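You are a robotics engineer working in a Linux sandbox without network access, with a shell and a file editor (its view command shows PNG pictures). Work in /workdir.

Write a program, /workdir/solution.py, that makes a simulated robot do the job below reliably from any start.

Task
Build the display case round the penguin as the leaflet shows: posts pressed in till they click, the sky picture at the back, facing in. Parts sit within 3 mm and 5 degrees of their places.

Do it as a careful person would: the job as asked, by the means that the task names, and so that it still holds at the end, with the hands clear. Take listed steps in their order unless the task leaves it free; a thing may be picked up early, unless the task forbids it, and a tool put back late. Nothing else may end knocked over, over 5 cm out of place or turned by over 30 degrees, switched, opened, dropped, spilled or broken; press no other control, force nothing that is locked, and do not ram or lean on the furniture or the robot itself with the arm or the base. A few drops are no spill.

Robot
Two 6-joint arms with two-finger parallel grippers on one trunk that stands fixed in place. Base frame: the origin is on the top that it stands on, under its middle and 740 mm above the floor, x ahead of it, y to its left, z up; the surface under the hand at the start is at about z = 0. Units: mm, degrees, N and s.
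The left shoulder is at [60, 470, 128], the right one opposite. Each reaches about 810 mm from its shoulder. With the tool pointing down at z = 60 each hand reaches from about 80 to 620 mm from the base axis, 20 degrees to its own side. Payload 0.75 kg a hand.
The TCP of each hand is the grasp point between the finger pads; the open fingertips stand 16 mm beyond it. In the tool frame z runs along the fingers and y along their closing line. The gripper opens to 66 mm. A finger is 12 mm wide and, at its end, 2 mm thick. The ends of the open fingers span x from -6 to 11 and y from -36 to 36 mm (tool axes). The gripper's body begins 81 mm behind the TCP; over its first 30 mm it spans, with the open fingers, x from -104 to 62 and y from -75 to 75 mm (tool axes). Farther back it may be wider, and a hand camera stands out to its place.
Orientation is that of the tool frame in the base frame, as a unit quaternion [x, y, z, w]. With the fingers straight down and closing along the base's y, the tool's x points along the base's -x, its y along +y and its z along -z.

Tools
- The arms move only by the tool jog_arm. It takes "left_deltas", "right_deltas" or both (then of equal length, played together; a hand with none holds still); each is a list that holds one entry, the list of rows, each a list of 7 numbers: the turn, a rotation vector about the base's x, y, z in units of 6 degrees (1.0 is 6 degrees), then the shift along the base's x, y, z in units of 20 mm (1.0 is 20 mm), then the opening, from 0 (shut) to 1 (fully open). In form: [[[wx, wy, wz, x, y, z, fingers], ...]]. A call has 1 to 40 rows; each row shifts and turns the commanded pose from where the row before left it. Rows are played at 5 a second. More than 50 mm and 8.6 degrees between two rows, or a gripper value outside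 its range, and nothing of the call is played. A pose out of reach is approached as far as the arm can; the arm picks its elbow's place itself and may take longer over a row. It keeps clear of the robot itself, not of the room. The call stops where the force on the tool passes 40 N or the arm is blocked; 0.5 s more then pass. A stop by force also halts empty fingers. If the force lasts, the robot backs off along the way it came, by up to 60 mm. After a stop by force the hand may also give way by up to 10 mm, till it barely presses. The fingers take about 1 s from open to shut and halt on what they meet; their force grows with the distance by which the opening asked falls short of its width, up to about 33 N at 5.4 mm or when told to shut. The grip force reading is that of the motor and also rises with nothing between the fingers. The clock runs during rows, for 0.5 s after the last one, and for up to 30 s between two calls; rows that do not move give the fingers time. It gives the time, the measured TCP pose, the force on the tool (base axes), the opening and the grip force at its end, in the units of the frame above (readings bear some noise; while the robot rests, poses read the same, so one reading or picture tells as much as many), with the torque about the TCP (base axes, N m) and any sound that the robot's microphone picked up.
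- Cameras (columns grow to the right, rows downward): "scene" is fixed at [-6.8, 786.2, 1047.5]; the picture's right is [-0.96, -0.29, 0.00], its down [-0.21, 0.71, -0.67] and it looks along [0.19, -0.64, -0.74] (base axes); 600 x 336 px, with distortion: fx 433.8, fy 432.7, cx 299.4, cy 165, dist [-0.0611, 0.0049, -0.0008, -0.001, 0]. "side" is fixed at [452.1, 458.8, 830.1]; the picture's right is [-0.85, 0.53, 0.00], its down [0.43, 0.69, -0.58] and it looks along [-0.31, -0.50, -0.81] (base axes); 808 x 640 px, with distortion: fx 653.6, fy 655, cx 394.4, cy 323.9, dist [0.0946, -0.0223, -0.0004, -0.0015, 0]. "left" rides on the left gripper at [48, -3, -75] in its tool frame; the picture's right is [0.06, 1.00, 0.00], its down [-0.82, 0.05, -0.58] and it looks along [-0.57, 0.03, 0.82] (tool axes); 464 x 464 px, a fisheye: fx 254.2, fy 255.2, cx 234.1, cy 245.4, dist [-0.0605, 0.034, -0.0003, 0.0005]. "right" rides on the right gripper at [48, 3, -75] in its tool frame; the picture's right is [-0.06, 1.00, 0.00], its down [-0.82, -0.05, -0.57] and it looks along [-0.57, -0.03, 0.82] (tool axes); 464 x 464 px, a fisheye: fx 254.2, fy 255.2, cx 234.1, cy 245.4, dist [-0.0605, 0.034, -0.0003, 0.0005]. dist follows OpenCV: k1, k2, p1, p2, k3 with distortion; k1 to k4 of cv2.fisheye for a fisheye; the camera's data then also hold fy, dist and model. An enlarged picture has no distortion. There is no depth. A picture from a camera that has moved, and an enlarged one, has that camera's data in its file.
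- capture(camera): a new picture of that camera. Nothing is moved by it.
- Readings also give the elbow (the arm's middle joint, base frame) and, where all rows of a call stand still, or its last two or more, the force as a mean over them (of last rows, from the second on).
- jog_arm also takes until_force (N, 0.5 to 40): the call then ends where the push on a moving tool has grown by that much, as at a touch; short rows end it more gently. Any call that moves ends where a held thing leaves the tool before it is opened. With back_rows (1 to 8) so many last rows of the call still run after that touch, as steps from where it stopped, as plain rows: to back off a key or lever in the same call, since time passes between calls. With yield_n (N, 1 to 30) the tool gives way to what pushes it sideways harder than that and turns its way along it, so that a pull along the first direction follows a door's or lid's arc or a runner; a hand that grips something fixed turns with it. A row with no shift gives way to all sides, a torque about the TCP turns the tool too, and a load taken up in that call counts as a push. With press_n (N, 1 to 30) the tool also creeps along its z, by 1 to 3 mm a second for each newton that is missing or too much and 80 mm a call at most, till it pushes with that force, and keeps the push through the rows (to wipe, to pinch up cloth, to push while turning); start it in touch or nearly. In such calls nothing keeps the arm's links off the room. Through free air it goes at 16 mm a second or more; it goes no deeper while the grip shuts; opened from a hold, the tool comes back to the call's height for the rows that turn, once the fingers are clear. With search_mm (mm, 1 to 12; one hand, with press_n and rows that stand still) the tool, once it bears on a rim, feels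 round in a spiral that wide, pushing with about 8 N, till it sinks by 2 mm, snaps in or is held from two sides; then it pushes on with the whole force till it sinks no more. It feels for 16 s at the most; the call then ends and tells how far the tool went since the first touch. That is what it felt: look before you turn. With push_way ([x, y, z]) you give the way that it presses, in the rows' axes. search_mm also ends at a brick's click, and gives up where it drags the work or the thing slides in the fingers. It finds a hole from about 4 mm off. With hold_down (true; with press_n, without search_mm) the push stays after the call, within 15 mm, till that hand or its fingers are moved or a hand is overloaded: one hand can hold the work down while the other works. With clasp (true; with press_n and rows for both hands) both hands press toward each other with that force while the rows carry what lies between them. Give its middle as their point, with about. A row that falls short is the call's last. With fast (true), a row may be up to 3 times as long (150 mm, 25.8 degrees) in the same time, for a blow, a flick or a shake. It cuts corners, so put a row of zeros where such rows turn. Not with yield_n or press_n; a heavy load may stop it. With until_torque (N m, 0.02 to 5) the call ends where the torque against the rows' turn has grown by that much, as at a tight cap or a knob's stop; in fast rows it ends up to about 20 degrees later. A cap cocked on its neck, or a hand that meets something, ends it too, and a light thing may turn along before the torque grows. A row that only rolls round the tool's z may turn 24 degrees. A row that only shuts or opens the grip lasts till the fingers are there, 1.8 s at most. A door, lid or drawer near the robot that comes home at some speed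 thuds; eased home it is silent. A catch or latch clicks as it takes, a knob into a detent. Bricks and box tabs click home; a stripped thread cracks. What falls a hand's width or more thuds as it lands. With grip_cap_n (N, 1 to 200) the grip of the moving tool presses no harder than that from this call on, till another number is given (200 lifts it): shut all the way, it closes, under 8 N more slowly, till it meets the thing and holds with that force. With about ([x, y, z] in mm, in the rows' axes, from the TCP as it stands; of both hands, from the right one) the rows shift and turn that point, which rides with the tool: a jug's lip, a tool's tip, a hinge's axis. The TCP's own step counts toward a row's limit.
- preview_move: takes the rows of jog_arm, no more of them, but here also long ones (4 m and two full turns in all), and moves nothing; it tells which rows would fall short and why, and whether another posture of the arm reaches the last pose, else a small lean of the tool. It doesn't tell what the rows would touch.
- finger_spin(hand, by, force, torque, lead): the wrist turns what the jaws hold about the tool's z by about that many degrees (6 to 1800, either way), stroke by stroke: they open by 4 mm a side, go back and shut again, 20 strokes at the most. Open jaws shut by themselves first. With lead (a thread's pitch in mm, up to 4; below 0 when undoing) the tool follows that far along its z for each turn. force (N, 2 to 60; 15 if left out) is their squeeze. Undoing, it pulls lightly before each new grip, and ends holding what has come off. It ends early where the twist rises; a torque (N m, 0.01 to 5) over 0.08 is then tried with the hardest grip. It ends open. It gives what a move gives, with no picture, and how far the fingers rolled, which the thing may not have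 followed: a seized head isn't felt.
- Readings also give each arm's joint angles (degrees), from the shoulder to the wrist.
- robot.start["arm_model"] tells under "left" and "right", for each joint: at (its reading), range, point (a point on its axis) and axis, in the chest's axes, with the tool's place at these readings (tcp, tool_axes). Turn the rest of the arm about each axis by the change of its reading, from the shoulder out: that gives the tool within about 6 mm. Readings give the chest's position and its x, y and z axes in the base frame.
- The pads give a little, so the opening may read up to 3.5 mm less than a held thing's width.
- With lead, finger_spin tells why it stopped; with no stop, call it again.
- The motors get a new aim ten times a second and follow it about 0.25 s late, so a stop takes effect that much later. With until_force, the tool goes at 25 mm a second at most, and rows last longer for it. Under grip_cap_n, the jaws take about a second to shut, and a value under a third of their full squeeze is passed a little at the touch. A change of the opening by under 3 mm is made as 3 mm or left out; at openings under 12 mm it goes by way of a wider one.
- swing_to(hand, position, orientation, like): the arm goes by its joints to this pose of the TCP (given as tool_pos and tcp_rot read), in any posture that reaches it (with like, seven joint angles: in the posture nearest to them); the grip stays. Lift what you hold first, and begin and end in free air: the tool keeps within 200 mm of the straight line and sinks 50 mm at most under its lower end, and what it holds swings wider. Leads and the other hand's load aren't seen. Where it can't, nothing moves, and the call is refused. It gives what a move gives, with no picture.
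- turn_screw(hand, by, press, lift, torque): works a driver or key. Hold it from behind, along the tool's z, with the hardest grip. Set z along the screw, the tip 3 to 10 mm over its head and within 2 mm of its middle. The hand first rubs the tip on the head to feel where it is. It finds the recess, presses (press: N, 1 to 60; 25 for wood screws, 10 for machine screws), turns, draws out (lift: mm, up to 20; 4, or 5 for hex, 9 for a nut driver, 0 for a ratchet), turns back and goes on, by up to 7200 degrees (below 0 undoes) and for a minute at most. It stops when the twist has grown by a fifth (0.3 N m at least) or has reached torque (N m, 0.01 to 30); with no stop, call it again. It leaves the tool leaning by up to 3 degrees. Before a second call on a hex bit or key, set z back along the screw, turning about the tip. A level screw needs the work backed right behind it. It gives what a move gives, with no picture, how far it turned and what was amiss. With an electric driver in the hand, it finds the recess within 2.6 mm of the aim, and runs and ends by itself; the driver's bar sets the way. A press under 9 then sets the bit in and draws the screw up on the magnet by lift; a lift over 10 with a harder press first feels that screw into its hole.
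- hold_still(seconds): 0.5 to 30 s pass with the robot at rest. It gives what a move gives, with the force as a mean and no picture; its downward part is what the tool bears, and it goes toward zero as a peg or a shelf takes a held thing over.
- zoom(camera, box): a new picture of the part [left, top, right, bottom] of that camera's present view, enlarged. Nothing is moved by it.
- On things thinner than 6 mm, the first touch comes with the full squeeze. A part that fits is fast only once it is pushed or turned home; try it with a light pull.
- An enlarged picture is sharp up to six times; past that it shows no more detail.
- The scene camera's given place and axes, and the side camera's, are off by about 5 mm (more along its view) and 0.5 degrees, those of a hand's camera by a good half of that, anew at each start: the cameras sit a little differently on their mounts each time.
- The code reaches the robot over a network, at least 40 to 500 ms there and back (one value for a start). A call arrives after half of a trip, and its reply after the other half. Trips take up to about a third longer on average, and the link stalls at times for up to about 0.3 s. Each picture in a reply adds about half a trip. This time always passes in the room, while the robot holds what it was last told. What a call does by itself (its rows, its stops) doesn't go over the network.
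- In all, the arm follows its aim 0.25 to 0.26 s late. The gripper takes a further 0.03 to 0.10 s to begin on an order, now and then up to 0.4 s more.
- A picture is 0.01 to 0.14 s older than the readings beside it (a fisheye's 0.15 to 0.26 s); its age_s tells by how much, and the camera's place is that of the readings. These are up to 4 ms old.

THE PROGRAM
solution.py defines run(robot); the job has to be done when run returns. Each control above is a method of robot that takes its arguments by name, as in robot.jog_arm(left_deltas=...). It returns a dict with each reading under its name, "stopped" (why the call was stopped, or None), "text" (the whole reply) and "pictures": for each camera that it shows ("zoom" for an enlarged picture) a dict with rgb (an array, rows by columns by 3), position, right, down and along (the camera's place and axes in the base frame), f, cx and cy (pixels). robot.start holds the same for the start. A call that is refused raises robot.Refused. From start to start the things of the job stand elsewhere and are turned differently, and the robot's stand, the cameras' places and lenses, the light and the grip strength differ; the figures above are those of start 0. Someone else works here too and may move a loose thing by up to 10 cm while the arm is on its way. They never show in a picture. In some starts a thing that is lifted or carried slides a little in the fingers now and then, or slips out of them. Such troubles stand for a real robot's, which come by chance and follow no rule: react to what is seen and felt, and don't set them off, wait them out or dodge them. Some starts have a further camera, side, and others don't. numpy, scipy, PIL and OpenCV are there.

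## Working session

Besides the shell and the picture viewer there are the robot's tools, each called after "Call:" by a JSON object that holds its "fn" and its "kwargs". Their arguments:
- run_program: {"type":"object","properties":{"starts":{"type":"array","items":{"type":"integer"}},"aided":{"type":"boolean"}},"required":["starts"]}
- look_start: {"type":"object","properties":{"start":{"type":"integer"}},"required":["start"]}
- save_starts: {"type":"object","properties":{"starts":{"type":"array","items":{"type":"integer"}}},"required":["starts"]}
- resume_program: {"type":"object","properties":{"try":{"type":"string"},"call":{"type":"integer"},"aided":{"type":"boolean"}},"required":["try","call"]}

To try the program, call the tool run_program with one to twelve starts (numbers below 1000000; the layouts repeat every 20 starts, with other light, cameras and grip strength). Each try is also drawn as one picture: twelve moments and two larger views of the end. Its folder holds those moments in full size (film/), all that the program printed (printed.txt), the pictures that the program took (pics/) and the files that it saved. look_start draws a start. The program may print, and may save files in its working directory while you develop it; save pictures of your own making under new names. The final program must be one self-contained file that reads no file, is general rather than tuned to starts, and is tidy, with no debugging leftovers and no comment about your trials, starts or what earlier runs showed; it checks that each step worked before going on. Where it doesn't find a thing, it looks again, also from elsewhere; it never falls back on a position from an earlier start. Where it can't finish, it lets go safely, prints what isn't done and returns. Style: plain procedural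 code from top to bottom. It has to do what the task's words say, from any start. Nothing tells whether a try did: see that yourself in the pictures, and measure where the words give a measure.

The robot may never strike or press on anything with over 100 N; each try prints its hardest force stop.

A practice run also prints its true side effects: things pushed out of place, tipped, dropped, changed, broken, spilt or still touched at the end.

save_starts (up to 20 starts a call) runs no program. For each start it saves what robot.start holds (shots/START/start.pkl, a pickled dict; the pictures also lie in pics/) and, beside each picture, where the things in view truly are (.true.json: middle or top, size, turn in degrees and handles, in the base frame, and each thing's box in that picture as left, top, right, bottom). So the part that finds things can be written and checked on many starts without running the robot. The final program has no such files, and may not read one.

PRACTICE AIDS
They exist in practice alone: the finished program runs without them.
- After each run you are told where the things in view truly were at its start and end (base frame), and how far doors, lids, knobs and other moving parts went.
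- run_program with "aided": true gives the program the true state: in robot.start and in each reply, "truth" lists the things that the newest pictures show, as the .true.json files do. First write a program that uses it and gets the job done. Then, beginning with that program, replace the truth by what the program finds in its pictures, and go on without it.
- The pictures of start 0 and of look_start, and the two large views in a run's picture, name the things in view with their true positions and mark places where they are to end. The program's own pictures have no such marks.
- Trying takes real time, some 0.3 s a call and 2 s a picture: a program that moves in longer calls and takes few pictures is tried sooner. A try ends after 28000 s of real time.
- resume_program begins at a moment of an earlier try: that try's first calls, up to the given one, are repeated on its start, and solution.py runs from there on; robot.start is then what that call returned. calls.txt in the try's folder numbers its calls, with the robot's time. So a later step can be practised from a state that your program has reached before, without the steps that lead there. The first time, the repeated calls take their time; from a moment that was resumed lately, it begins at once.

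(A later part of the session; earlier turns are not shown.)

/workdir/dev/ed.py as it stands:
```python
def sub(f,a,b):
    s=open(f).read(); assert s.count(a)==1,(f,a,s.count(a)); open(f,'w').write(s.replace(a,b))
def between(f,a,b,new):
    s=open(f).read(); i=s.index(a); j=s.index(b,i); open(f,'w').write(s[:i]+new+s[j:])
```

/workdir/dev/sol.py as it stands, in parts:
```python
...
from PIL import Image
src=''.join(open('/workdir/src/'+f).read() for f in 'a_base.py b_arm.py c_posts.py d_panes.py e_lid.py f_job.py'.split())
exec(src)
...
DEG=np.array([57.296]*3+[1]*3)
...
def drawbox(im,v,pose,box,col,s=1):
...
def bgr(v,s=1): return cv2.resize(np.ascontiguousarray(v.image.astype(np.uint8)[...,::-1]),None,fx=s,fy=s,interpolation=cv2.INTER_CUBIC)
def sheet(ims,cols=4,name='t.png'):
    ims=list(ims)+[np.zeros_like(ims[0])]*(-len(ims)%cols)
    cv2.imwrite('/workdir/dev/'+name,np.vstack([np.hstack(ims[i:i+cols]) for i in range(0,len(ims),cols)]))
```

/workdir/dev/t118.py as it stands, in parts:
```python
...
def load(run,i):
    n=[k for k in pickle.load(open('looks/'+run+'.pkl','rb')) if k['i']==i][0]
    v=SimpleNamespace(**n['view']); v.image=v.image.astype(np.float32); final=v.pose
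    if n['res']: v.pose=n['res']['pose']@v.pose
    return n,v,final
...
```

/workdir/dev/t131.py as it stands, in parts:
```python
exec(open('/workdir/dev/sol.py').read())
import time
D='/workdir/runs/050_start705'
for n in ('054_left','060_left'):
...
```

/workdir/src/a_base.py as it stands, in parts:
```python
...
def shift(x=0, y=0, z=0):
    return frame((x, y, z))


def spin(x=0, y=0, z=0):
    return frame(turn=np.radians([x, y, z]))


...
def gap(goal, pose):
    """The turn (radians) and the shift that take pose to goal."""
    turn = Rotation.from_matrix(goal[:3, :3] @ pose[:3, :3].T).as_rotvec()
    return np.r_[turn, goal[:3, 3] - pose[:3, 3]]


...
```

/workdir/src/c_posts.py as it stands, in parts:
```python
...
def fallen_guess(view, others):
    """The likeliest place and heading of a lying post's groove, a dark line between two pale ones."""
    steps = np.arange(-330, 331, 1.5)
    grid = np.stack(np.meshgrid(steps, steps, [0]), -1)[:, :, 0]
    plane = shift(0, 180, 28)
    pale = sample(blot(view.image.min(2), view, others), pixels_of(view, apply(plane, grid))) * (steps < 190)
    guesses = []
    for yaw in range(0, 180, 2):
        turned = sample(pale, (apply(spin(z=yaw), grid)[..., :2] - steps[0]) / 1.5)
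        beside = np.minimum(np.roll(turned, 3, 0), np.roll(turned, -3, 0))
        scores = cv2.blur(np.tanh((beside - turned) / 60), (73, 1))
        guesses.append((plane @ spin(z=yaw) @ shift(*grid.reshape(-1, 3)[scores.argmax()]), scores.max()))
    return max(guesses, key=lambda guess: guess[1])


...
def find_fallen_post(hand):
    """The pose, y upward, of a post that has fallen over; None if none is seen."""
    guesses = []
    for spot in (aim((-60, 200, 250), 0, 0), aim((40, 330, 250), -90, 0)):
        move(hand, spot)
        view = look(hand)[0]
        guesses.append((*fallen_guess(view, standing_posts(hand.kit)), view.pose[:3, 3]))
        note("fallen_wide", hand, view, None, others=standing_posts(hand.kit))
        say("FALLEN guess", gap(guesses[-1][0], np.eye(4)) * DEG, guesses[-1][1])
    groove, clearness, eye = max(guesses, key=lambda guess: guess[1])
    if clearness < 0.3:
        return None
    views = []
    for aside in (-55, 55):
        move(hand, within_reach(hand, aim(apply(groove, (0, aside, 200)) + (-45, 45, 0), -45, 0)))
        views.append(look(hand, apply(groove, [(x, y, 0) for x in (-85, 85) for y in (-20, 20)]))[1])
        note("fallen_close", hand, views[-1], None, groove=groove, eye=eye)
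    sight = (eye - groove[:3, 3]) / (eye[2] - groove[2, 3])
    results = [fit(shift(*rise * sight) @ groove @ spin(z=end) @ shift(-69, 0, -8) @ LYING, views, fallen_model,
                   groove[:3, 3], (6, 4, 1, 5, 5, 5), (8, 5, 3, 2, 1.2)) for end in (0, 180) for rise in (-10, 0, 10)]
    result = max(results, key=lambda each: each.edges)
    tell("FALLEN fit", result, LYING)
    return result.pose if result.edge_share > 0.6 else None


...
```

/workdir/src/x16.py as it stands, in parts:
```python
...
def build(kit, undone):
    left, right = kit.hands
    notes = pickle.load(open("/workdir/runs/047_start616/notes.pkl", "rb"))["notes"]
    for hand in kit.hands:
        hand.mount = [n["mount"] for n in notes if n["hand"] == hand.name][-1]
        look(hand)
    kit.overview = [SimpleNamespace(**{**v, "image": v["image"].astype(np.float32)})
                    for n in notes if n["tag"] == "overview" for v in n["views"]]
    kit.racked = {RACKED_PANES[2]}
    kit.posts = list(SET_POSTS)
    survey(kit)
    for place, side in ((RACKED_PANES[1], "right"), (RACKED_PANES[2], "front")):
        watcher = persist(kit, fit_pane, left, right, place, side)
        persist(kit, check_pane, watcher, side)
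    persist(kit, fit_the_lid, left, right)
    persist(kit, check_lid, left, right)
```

Call:
{"fn": "run_program", "kwargs": {"starts": [705,712,713,714,715,717], "aided": true}}

```text
start 705: the program ran to its end; ended at 272 s after 193 calls; force stops 0; side effects: none; picture: runs/051_start705/film.png
truly, at the start (base frame, mm): sky pane middle [420.0, -165.0, 68.0], turned -90.0 degrees; clear pane middle [360.0, -165.0, 68.0], turned -90.0 degrees; clear pane middle [300.0, -165.0, 68.0], turned -90.0 degrees; clear pane middle [240.0, -165.0, 68.0], turned -90.0 degrees; case lid middle [221.0, 277.0, 22.0], turned -37.0 degrees; grooved corner post middle [405.0, 340.0, 75.0], turned -90.0 degrees; grooved corner post middle [405.0, 285.0, 75.0], turned -90.0 degrees; grooved corner post middle [405.0, 230.0, 75.0], turned -90.0 degrees; grooved corner post middle [405.0, 175.0, 75.0], turned -90.0 degrees; penguin plinth middle [325.0, 50.0, 54.0], turned -90.0 degrees; blue work board middle [345.0, 50.0, 16.0], turned -90.0 degrees; display case leaflet middle [621.0, -8.0, 133.0], turned -93.0 degrees
truly, at the end (base frame, mm): sky pane middle [420.0, -165.0, 68.0], turned -90.0 degrees; clear pane middle [360.0, -165.0, 68.0], turned -90.0 degrees; clear pane middle [300.0, -165.0, 68.0], turned -90.0 degrees; clear pane middle [240.0, -165.0, 68.0], turned -90.0 degrees; case lid middle [221.0, 277.0, 22.0], turned -37.0 degrees; grooved corner post middle [440.0, 299.0, 29.0], turned 46.0 degrees; grooved corner post middle [405.0, 285.0, 75.0], turned -90.0 degrees; grooved corner post middle [405.0, 230.0, 75.0], turned -90.0 degrees; grooved corner post middle [405.0, 175.0, 75.0], turned -90.0 degrees; penguin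 plinth middle [325.0, 50.0, 54.0], turned -90.0 degrees; blue work board middle [345.0, 50.0, 16.0], turned -90.0 degrees; display case leaflet middle [621.0, -8.0, 133.0], turned -93.0 degrees; clay doughnut middle [290.0, 630.0, 9.0], turned 90.0 degrees
truly, parts that move: pink mailer right inner wall turns from 90 (shut) to 0 (open) degrees: 0 at the start, 0 to 0 on the way, 0 at the end; pink mailer right back ear turns from 90 (shut) to 0 (open) degrees: 0 at the start, 0 to 0 on the way, 0 at the end; pink mailer right wall top turns from 90 (shut) to 0 (open) degrees: 0 at the start, 0 to 0 on the way, 0 at the end
Stopped, since harness ends. Not done: back right post, front right post, front left post, back left post, sky pane, left pane, right pane, front pane, lid.

start 712: the program ran to its end; ended at 152 s after 84 calls; force stops 0; side effects: none; picture: runs/051_start712/film.png
truly, at the start (base frame, mm): sky pane middle [370.0, -265.0, 68.0], turned -90.0 degrees; clear pane middle [310.0, -265.0, 68.0], turned -90.0 degrees; clear pane middle [250.0, -265.0, 68.0], turned -90.0 degrees; clear pane middle [190.0, -265.0, 68.0], turned -90.0 degrees; case lid middle [229.0, 256.0, 22.0], turned -1.0 degrees; grooved corner post middle [355.0, 240.0, 75.0], turned -90.0 degrees; grooved corner post middle [355.0, 185.0, 75.0], turned -90.0 degrees; grooved corner post middle [355.0, 130.0, 75.0], turned -90.0 degrees; grooved corner post middle [355.0, 75.0, 75.0], turned -90.0 degrees; penguin plinth middle [275.0, -50.0, 54.0], turned -90.0 degrees; blue work board middle [295.0, -50.0, 16.0], turned -90.0 degrees; display case leaflet middle [582.0, -55.0, 133.0], turned -89.0 degrees
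truly, at the end (base frame, mm): sky pane middle [370.0, -265.0, 68.0], turned -90.0 degrees; clear pane middle [310.0, -265.0, 68.0], turned -90.0 degrees; clear pane middle [250.0, -265.0, 68.0], turned -90.0 degrees; clear pane middle [190.0, -265.0, 68.0], turned -90.0 degrees; case lid middle [229.0, 256.0, 22.0], turned -1.0 degrees; grooved corner post middle [348.0, 209.0, 89.0], turned -86.0 degrees; grooved corner post middle [355.0, 181.0, 75.0], turned -90.0 degrees; grooved corner post middle [355.0, 130.0, 75.0], turned -90.0 degrees; grooved corner post middle [355.0, 75.0, 75.0], turned -90.0 degrees; penguin plinth middle [275.0, -50.0, 54.0], turned -90.0 degrees; blue work board middle [295.0, -50.0, 16.0], turned -90.0 degrees; display case leaflet middle [582.0, -55.0, 133.0], turned -89.0 degrees; clay doughnut middle [240.0, 530.0, 9.0], turned 90.0 degrees
truly, parts that move: pink mailer right inner wall turns from 90 (shut) to 0 (open) degrees: 0 at the start, 0 to 0 on the way, 0 at the end; pink mailer right back ear turns from 90 (shut) to 0 (open) degrees: 0 at the start, 0 to 0 on the way, 0 at the end; pink mailer right lid wing turns from 90 (shut) to 0 (open) degrees: 0 at the start, 0 to 0 on the way, 0 at the end; pink mailer right outer wall turns from 90 (shut) to 0 (open) degrees: -0 at the start, -0 to -0 on the way, -0 at the end; pink mailer right front ear turns from 90 (shut) to 0 (open) degrees: -0 at the start, -0 to -0 on the way, -0 at the end; pink mailer right wall top turns from 90 (shut) to 0 (open) degrees: 0 at the start, 0 to 0 on the way, 0 at the end
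Stopped, since harness ends. Not done: back right post, front right post, front left post, back left post, sky pane, left pane, right pane, front pane, lid.

start 713: the program ran to its end; ended at 209 s after 140 calls; force stops 0; side effects: none; picture: runs/051_start713/film.png
truly, at the start (base frame, mm): sky pane middle [370.0, -215.0, 68.0], turned -90.0 degrees; clear pane middle [310.0, -215.0, 68.0], turned -90.0 degrees; clear pane middle [250.0, -215.0, 68.0], turned -90.0 degrees; clear pane middle [190.0, -215.0, 68.0], turned -90.0 degrees; case lid middle [248.0, 181.0, 22.0], turned 91.0 degrees; grooved corner post middle [355.0, 290.0, 75.0], turned -90.0 degrees; grooved corner post middle [355.0, 235.0, 75.0], turned -90.0 degrees; grooved corner post middle [355.0, 180.0, 75.0], turned -90.0 degrees; grooved corner post middle [355.0, 125.0, 75.0], turned -90.0 degrees; penguin plinth middle [275.0, 0.0, 54.0], turned -90.0 degrees; blue work board middle [295.0, 0.0, 16.0], turned -90.0 degrees; display case leaflet middle [561.0, -12.0, 133.0], turned -90.0 degrees
truly, at the end (base frame, mm): sky pane middle [370.0, -215.0, 68.0], turned -90.0 degrees; clear pane middle [310.0, -215.0, 68.0], turned -90.0 degrees; clear pane middle [250.0, -215.0, 68.0], turned -90.0 degrees; clear pane middle [190.0, -215.0, 68.0], turned -90.0 degrees; case lid middle [248.0, 181.0, 22.0], turned 91.0 degrees; grooved corner post middle [414.0, 147.0, 33.0], turned -89.0 degrees; grooved corner post middle [355.0, 235.0, 75.0], turned -90.0 degrees; grooved corner post middle [355.0, 180.0, 75.0], turned -90.0 degrees; grooved corner post middle [355.0, 125.0, 75.0], turned -90.0 degrees; penguin plinth middle [275.0, 0.0, 54.0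], turned -90.0 degrees; blue work board middle [295.0, 0.0, 16.0], turned -90.0 degrees; display case leaflet middle [561.0, -12.0, 133.0], turned -90.0 degrees; clay doughnut middle [240.0, 580.0, 9.0], turned 90.0 degrees
truly, parts that move: pink mailer right back ear turns from 90 (shut) to 0 (open) degrees: 0 at the start, 0 to 0 on the way, 0 at the end; pink mailer right lid wing turns from 90 (shut) to 0 (open) degrees: 0 at the start, 0 to 0 on the way, 0 at the end; pink mailer right outer wall turns from 90 (shut) to 0 (open) degrees: -0 at the start, -0 to -0 on the way, -0 at the end; pink mailer right inner wall turns from 90 (shut) to 0 (open) degrees: 0 at the start, 0 to 0 on the way, 0 at the end; pink mailer right wall top turns from 90 (shut) to 0 (open) degrees: 0 at the start, 0 to 0 on the way, 0 at the end
Stopped, since harness ends. Not done: back right post, front right post, front left post, back left post, sky pane, left pane, right pane, front pane, lid.

start 714: the program ran to its end; ended at 153 s after 84 calls; force stops 0; side effects: none; picture: runs/051_start714/film.png
truly, at the start (base frame, mm): sky pane middle [420.0, -165.0, 68.0], turned -90.0 degrees; clear pane middle [360.0, -165.0, 68.0], turned -90.0 degrees; clear pane middle [300.0, -165.0, 68.0], turned -90.0 degrees; clear pane middle [240.0, -165.0, 68.0], turned -90.0 degrees; case lid middle [239.0, 232.0, 22.0], turned 95.0 degrees; grooved corner post middle [405.0, 340.0, 75.0], turned -90.0 degrees; grooved corner post middle [405.0, 285.0, 75.0], turned -90.0 degrees; grooved corner post middle [405.0, 230.0, 75.0], turned -90.0 degrees; grooved corner post middle [405.0, 175.0, 75.0], turned -90.0 degrees; penguin plinth middle [325.0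, 50.0, 54.0], turned -90.0 degrees; blue work board middle [345.0, 50.0, 16.0], turned -90.0 degrees; display case leaflet middle [637.0, 78.0, 133.0], turned -89.0 degrees
truly, at the end (base frame, mm): sky pane middle [420.0, -165.0, 68.0], turned -90.0 degrees; clear pane middle [360.0, -165.0, 68.0], turned -90.0 degrees; clear pane middle [300.0, -165.0, 68.0], turned -90.0 degrees; clear pane middle [240.0, -165.0, 68.0], turned -90.0 degrees; case lid middle [239.0, 232.0, 22.0], turned 95.0 degrees; grooved corner post middle [396.0, 255.0, 91.0], turned -89.0 degrees; grooved corner post middle [405.0, 285.0, 75.0], turned -90.0 degrees; grooved corner post middle [405.0, 230.0, 75.0], turned -90.0 degrees; grooved corner post middle [405.0, 175.0, 75.0], turned -90.0 degrees; penguin plinth middle [325.0, 50.0, 54.0], turned -90.0 degrees; blue work board middle [345.0, 50.0, 16.0], turned -90.0 degrees; display case leaflet middle [637.0, 78.0, 133.0], turned -89.0 degrees; clay doughnut middle [290.0, 630.0, 9.0], turned 90.0 degrees
truly, parts that move: pink mailer right inner wall turns from 90 (shut) to 0 (open) degrees: 0 at the start, 0 to 0 on the way, 0 at the end; pink mailer right back ear turns from 90 (shut) to 0 (open) degrees: 0 at the start, 0 to 0 on the way, 0 at the end; pink mailer right wall top turns from 90 (shut) to 0 (open) degrees: 0 at the start, 0 to 0 on the way, 0 at the end; pink mailer right outer wall turns from 90 (shut) to 0 (open) degrees: -0 at the start, -0 to -0 on the way, -0 at the end
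Stopped, since harness ends. Not done: back right post, front right post, front left post, back left post, sky pane, left pane, right pane, front pane, lid.

start 715: the program ran to its end; ended at 171 s after 85 calls; force stops 0; side effects: none; picture: runs/051_start715/film.png
truly, at the start (base frame, mm): sky pane middle [370.0, -215.0, 68.0], turned -90.0 degrees; clear pane middle [310.0, -215.0, 68.0], turned -90.0 degrees; clear pane middle [250.0, -215.0, 68.0], turned -90.0 degrees; clear pane middle [190.0, -215.0, 68.0], turned -90.0 degrees; case lid middle [247.0, 255.0, 22.0], turned -10.0 degrees; grooved corner post middle [355.0, 290.0, 75.0], turned -90.0 degrees; grooved corner post middle [355.0, 235.0, 75.0], turned -90.0 degrees; grooved corner post middle [355.0, 180.0, 75.0], turned -90.0 degrees; grooved corner post middle [355.0, 125.0, 75.0], turned -90.0 degrees; penguin plinth middle [275.0, 0.0, 54.0], turned -90.0 degrees; blue work board middle [295.0, 0.0, 16.0], turned -90.0 degrees; display case leaflet middle [590.0, 2.0, 133.0], turned -89.0 degrees
truly, at the end (base frame, mm): sky pane middle [370.0, -215.0, 68.0], turned -90.0 degrees; clear pane middle [310.0, -215.0, 68.0], turned -90.0 degrees; clear pane middle [250.0, -215.0, 68.0], turned -90.0 degrees; clear pane middle [190.0, -215.0, 68.0], turned -90.0 degrees; case lid middle [247.0, 255.0, 22.0], turned -10.0 degrees; grooved corner post middle [346.0, 297.0, 91.0], turned -92.0 degrees; grooved corner post middle [355.0, 235.0, 75.0], turned -90.0 degrees; grooved corner post middle [355.0, 180.0, 75.0], turned -90.0 degrees; grooved corner post middle [355.0, 125.0, 75.0], turned -90.0 degrees; penguin plinth middle [275.0, 0.0, 54.0],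 turned -90.0 degrees; blue work board middle [295.0, 0.0, 16.0], turned -90.0 degrees; display case leaflet middle [590.0, 2.0, 133.0], turned -89.0 degrees; clay doughnut middle [240.0, 580.0, 9.0], turned 90.0 degrees
truly, parts that move: pink mailer right inner wall turns from 90 (shut) to 0 (open) degrees: 0 at the start, 0 to 0 on the way, 0 at the end; pink mailer right back ear turns from 90 (shut) to 0 (open) degrees: 0 at the start, 0 to 0 on the way, 0 at the end; pink mailer right wall top turns from 90 (shut) to 0 (open) degrees: 0 at the start, 0 to 0 on the way, 0 at the end; pink mailer right outer wall turns from 90 (shut) to 0 (open) degrees: -0 at the start, -0 to -0 on the way, -0 at the end
Stopped, since harness ends. Not done: back right post, front right post, front left post, back left post, sky pane, left pane, right pane, front pane, lid.

start 717: the program ran to its end; ended at 214 s after 139 calls; force stops 0; side effects: none; picture: runs/051_start717/film.png
truly, at the start (base frame, mm): sky pane middle [420.0, -215.0, 68.0], turned -90.0 degrees; clear pane middle [360.0, -215.0, 68.0], turned -90.0 degrees; clear pane middle [300.0, -215.0, 68.0], turned -90.0 degrees; clear pane middle [240.0, -215.0, 68.0], turned -90.0 degrees; case lid middle [189.0, 229.0, 21.0], turned -105.0 degrees; grooved corner post middle [405.0, 290.0, 75.0], turned -90.0 degrees; grooved corner post middle [405.0, 235.0, 75.0], turned -90.0 degrees; grooved corner post middle [405.0, 180.0, 75.0], turned -90.0 degrees; grooved corner post middle [405.0, 125.0, 75.0], turned -90.0 degrees; penguin plinth middle [325.0, 0.0, 54.0], turned -90.0 degrees; blue work board middle [345.0, 0.0, 16.0], turned -90.0 degrees; display case leaflet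 middle [618.0, -52.0, 133.0], turned -92.0 degrees
truly, at the end (base frame, mm): sky pane middle [420.0, -215.0, 68.0], turned -90.0 degrees; clear pane middle [360.0, -215.0, 68.0], turned -90.0 degrees; clear pane middle [300.0, -215.0, 68.0], turned -90.0 degrees; clear pane middle [240.0, -215.0, 68.0], turned -90.0 degrees; case lid middle [189.0, 229.0, 21.0], turned -105.0 degrees; grooved corner post middle [445.0, 26.0, 17.0], turned 40.0 degrees; grooved corner post middle [405.0, 235.0, 75.0], turned -90.0 degrees; grooved corner post middle [405.0, 180.0, 75.0], turned -90.0 degrees; grooved corner post middle [405.0, 125.0, 75.0], turned -90.0 degrees; penguin plinth middle [325.0, 0.0, 54.0], turned -90.0 degrees; blue work board middle [345.0, 0.0, 16.0], turned -90.0 degrees; display case leaflet middle [618.0, -52.0, 133.0], turned -92.0 degrees; clay doughnut middle [290.0, 580.0, 9.0], turned 90.0 degrees
truly, parts that move: pink mailer right back ear turns from 90 (shut) to 0 (open) degrees: 0 at the start, 0 to 0 on the way, 0 at the end; pink mailer right lid wing turns from 90 (shut) to 0 (open) degrees: 0 at the start, 0 to 0 on the way, 0 at the end; pink mailer right outer wall turns from 90 (shut) to 0 (open) degrees: -0 at the start, -0 to -0 on the way, -0 at the end; pink mailer right inner wall turns from 90 (shut) to 0 (open) degrees: 0 at the start, 0 to 0 on the way, 0 at the end; pink mailer right wall top turns from 90 (shut) to 0 (open) degrees: 0 at the start, 0 to 0 on the way, 0 at the end
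Stopped, since harness ends. Not done: back right post, front right post, front left post, back left post, sky pane, left pane, right pane, front pane, lid.
```

```bash
cd /workdir; for r in runs/051*; do echo "== $r"; grep -E "INJECT|FALLEN|STRAY|FOUND|RETRY|DONE|FAILED|lying|bed|!!" $r/say.txt | grep -v TRUTH | cut -c1-170; done; grep -m1 TRUTH runs/051_start705/say.txt | cut -c1-900
```

```text
== runs/051_start705
  30    46 n4      !! INJECT [  5.38   4.47   0.    70.17 289.3  116.83]
  31    48 n4      !! left thud None
  31    48 n4   RETRY injected slip
  40    62 n7   FALLEN guess [  0.     0.   178.   -78.43 512.94  28.  ] 0.8449415
  42    67 n9   FALLEN guess [  0.     0.   136.   107.95 255.08  28.  ] 0.66220164
  48    75 n15  FALLEN fit [   0.3     4.21    3.07 -143.72  496.52   27.63] e 11 0.05
  49    75 n15     !! FOUND None
  53    84 n18  STRAY guess [147.  16.  25.]
  59    89 n24  STRAY fit [  0.     0.    45.99 142.39  14.56  26.38] e 55 0.35
 106   148 n30  RETRY a post cannot be gripped
 116   169 n33  FALLEN guess [  0.     0.   178.   -78.43 512.94  28.  ] 0.8911184
 118   174 n35  FALLEN guess [  0.     0.   136.   120.9  242.58  28.  ] 0.61281747
 124   181 n41  FALLEN fit [  1.68  -0.37 179.87 -10.87 500.77  25.22] e 7 0.03
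 125   181 n41     !! FOUND None
 129   189 n44  STRAY guess [159.   7.  17.]
 135   195 n50  STRAY fit [ -0.     0.    32.09 166.66   3.24  13.12] e 42 0.27
 181   252 n56  RETRY a post cannot be gripped
 188   265 n57     !! FAILED
== runs/051_start712
  30    48 n4      !! INJECT [ -1.42  -6.85   0.    69.62 284.12 131.25]
  31    49 n4      !! left thud None
  31    49 n4   RETRY injected slip
  40    65 n7   FALLEN guess [  0.     0.   178.   -75.43 512.84  28.  ] 0.8646901
  42    70 n9   FALLEN guess [   0.      0.    178.    115.96 -152.75   28.  ] 0.85326123
  52    90 n12  RETRY the left hand's camera does not see the board
  61   109 n15  FALLEN guess [  0.     0.   178.   -76.93 512.89  28.  ] 0.8903487
  63   114 n17  FALLEN guess [   0.      0.    178.    118.96 -152.85   28.  ] 0.8160754
  73   134 n20  RETRY the left hand's camera does not see the board
  79   145 n21     !! FAILED
== runs/051_start713
  31    45 n4      !! INJECT [  1.73  -6.78   0.    73.95 150.98 161.  ]
  32    47 n4      !! left thud None
  32    47 n4   RETRY injected slip
  41    61 n7   FALLEN guess [  0.     0.   178.   -72.43 512.73  28.  ] 0.873644
  43    66 n9   FALLEN guess [   0.      0.    178.    127.95 -153.17   28.  ] 0.7506314
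  53    85 n12  RETRY the left hand's camera does not see the board
  62   104 n15  FALLEN guess [   0.      0.      2.    -52.94 -152.05   28.  ] 0.7359411
  64   108 n17  FALLEN guess [   0.      0.    178.    138.44 -153.53   28.  ] 0.6810535
  70   117 n23  FALLEN fit [   0.46   -6.22    7.01 -119.02 -173.25    1.25] e 95 0.42
  71   117 n23     !! FOUND None
  75   126 n26  STRAY guess [135. 148.   9.]
  81   132 n32  STRAY fit [  0.     0.    29.31 128.98 153.61  13.5 ] e 69 0.44
 128   190 n38  RETRY a post cannot be gripped
 135   202 n39     !! FAILED
== runs/051_start714
  30    48 n4      !! INJECT [  0.69   6.97   0.    68.24 208.3  161.  ]
  31    50 n4      !! left thud None
  31    50 n4   RETRY injected slip
  40    65 n7   FALLEN guess [  0.     0.   178.   -88.92 513.31  28.  ] 0.9631514
  42    70 n9   FALLEN guess [   0.      0.      2.   -123.45 -153.01   28.  ] 0.8967424
  52    90 n12  RETRY the left hand's camera does not see the board
  61   110 n15  FALLEN guess [  0.     0.   178.   -88.92 513.31  28.  ] 0.9719585
  63   115 n17  FALLEN guess [   0.      0.      2.   -118.96 -152.85   28.  ] 0.8903553
  73   134 n20  RETRY the left hand's camera does not see the board
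  79   146 n21     !! FAILED
== runs/051_start715
  31    54 n4      !! INJECT [  6.27  -3.11   0.    72.   294.79  62.36]
  32    56 n4   RETRY injected slip
  41    74 n7   FALLEN guess [  0.     0.   178.   -81.43 513.04  28.  ] 0.9239198
  43    79 n9   FALLEN guess [   0.      0.    178.    112.96 -152.64   28.  ] 0.91163695
  53   102 n12  RETRY the left hand's camera does not see the board
  62   123 n15  FALLEN guess [  0.     0.   178.   -81.43 513.04  28.  ] 0.9242308
  64   128 n17  FALLEN guess [   0.      0.    178.    126.45 -153.12   28.  ] 0.7816042
  74   150 n20  RETRY the left hand's camera does not see the board
  80   163 n21     !! FAILED
== runs/051_start717
  30    47 n4      !! INJECT [  0.58  -6.98   0.    47.78  63.58 161.  ]
  31    50 n4      !! left thud None
  31    50 n4   RETRY injected slip
  40    65 n7   FALLEN guess [  0.     0.   178.   -73.93 512.78  28.  ] 0.8662874
  42    70 n9   FALLEN guess [   0.      0.    178.    133.95 -153.38   28.  ] 0.7061396
  52    89 n12  RETRY the left hand's camera does not see the board
  61   108 n15  FALLEN guess [  0.     0.   178.   -81.43 513.04  28.  ] 0.92961663
  63   113 n17  FALLEN guess [   0.      0.    178.    130.95 -153.27   28.  ] 0.68362385
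  69   120 n23  FALLEN fit [  -0.17   -5.22   -1.03 -156.77  505.41   35.2 ] e 20 0.09
  70   120 n23     !! FOUND None
  74   128 n26  STRAY guess [135.  28.  31.]
  80   134 n32  STRAY fit [  0.     0.    67.16 135.6   22.12  28.23] e 61 0.39
 127   194 n38  RETRY a post cannot be gripped
 134   207 n39     !! FAILED
  49    75 n15     !! TRUTH [325.77  45.18] [{'centre': [440.0, 299.0, 29.0], 'size': [16.0, 16.0, 131.0], 'yaw': 46.0, 'tilt': 101, 'foot_top_z': [8.0, 51.0]}, {'centre': [405.0, 285.0, 75.0], 'size': [16.0, 16.0, 131.0], 'yaw': -90.0, 'tilt': 0, 'foot_top_z': [9.0, 140.0]}, {'centre': [405.0, 230.0, 75.0], 'size': [16.0, 16.0, 131.0], 'yaw': -90.0, 'tilt': 0, 'foot_top_z': [9.0, 140.0]}, {'centre': [405.0, 175.0, 75.0], 'size': [16.0, 16.0, 131.0], 'yaw': -90.0, 'tilt': 0, 'foot_top_z': [9.0, 140.0]}]
```

```bash
cd /workdir/src; PYTHONPATH=../dev python3 - <<'E'
from ed import *
sub('c_posts.py','''        beside = np.minimum(np.roll(turned, 3, 0), np.roll(turned, -3, 0))
        scores = cv2.blur(np.tanh((beside - turned) / 60), (73, 1))
        guesses.append((plane @ spin(z=yaw) @ shift(*grid.reshape(-1, 3)[scores.argmax()]), scores.max()))''',
'''        depth = np.minimum(turned[:-6], turned[6:]) - turned[3:-3]
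        scores = cv2.blur(np.tanh(depth / 60), (73, 1), borderType=cv2.BORDER_CONSTANT)
        guesses.append((plane @ spin(z=yaw) @ shift(*grid[3:-3].reshape(-1, 3)[scores.argmax()]), scores.max()))''')
E
cat > ../dev/t132.py <<'E'
exec(open('/workdir/dev/sol.py').read())
ims=[]
for D in sorted(glob.glob('/workdir/runs/'+sys.argv[1]+'*')):
    N=pickle.load(open(D+'/notes.pkl','rb'))['notes']
    for n in [n for n in N if n['tag']=='fallen_wide'][:2]:
        v=SimpleNamespace(**{**n['view'],'image':n['view']['image'].astype('f')})
        g,s=fallen_guess(v,n['others']); print(D[-3:],gap(g,np.eye(4))[2:]*DEG[2:],round(float(s),2))
        im=bgr(v); drawbox(im,v,g,(-55,-8,0,55,8,0),(0,0,255)); cv2.putText(im,f'{D[-3:]} {s:.2f}',(5,20),0,.6,(0,255,255),2); ims.append(im)
sheet(ims,4)
E
python3 ../dev/t132.py 051
```

```text
705 [ 90.   54.  241.5  28. ] 0.44
705 [136.   107.95 255.08  28.  ] 0.66
712 [174.   105.11 276.04  28.  ] 0.54
712 [  44.   -140.9   433.87   28.  ] 0.25
713 [  0.  151.5 144.   28. ] 0.62
713 [  0.  172.5 136.5  28. ] 0.51
714 [  2.   131.13 207.09  28.  ] 0.86
714 [  6.   -80.23 254.52  28.  ] 0.5
715 [ 30.   140.12 342.3   28.  ] 0.75
715 [  90.  -103.5  477.    28. ] 0.32
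717 [ 90.   54.  250.5  28. ] 0.55
717 [ 164.   -111.36  297.76   28.  ] 0.43
```

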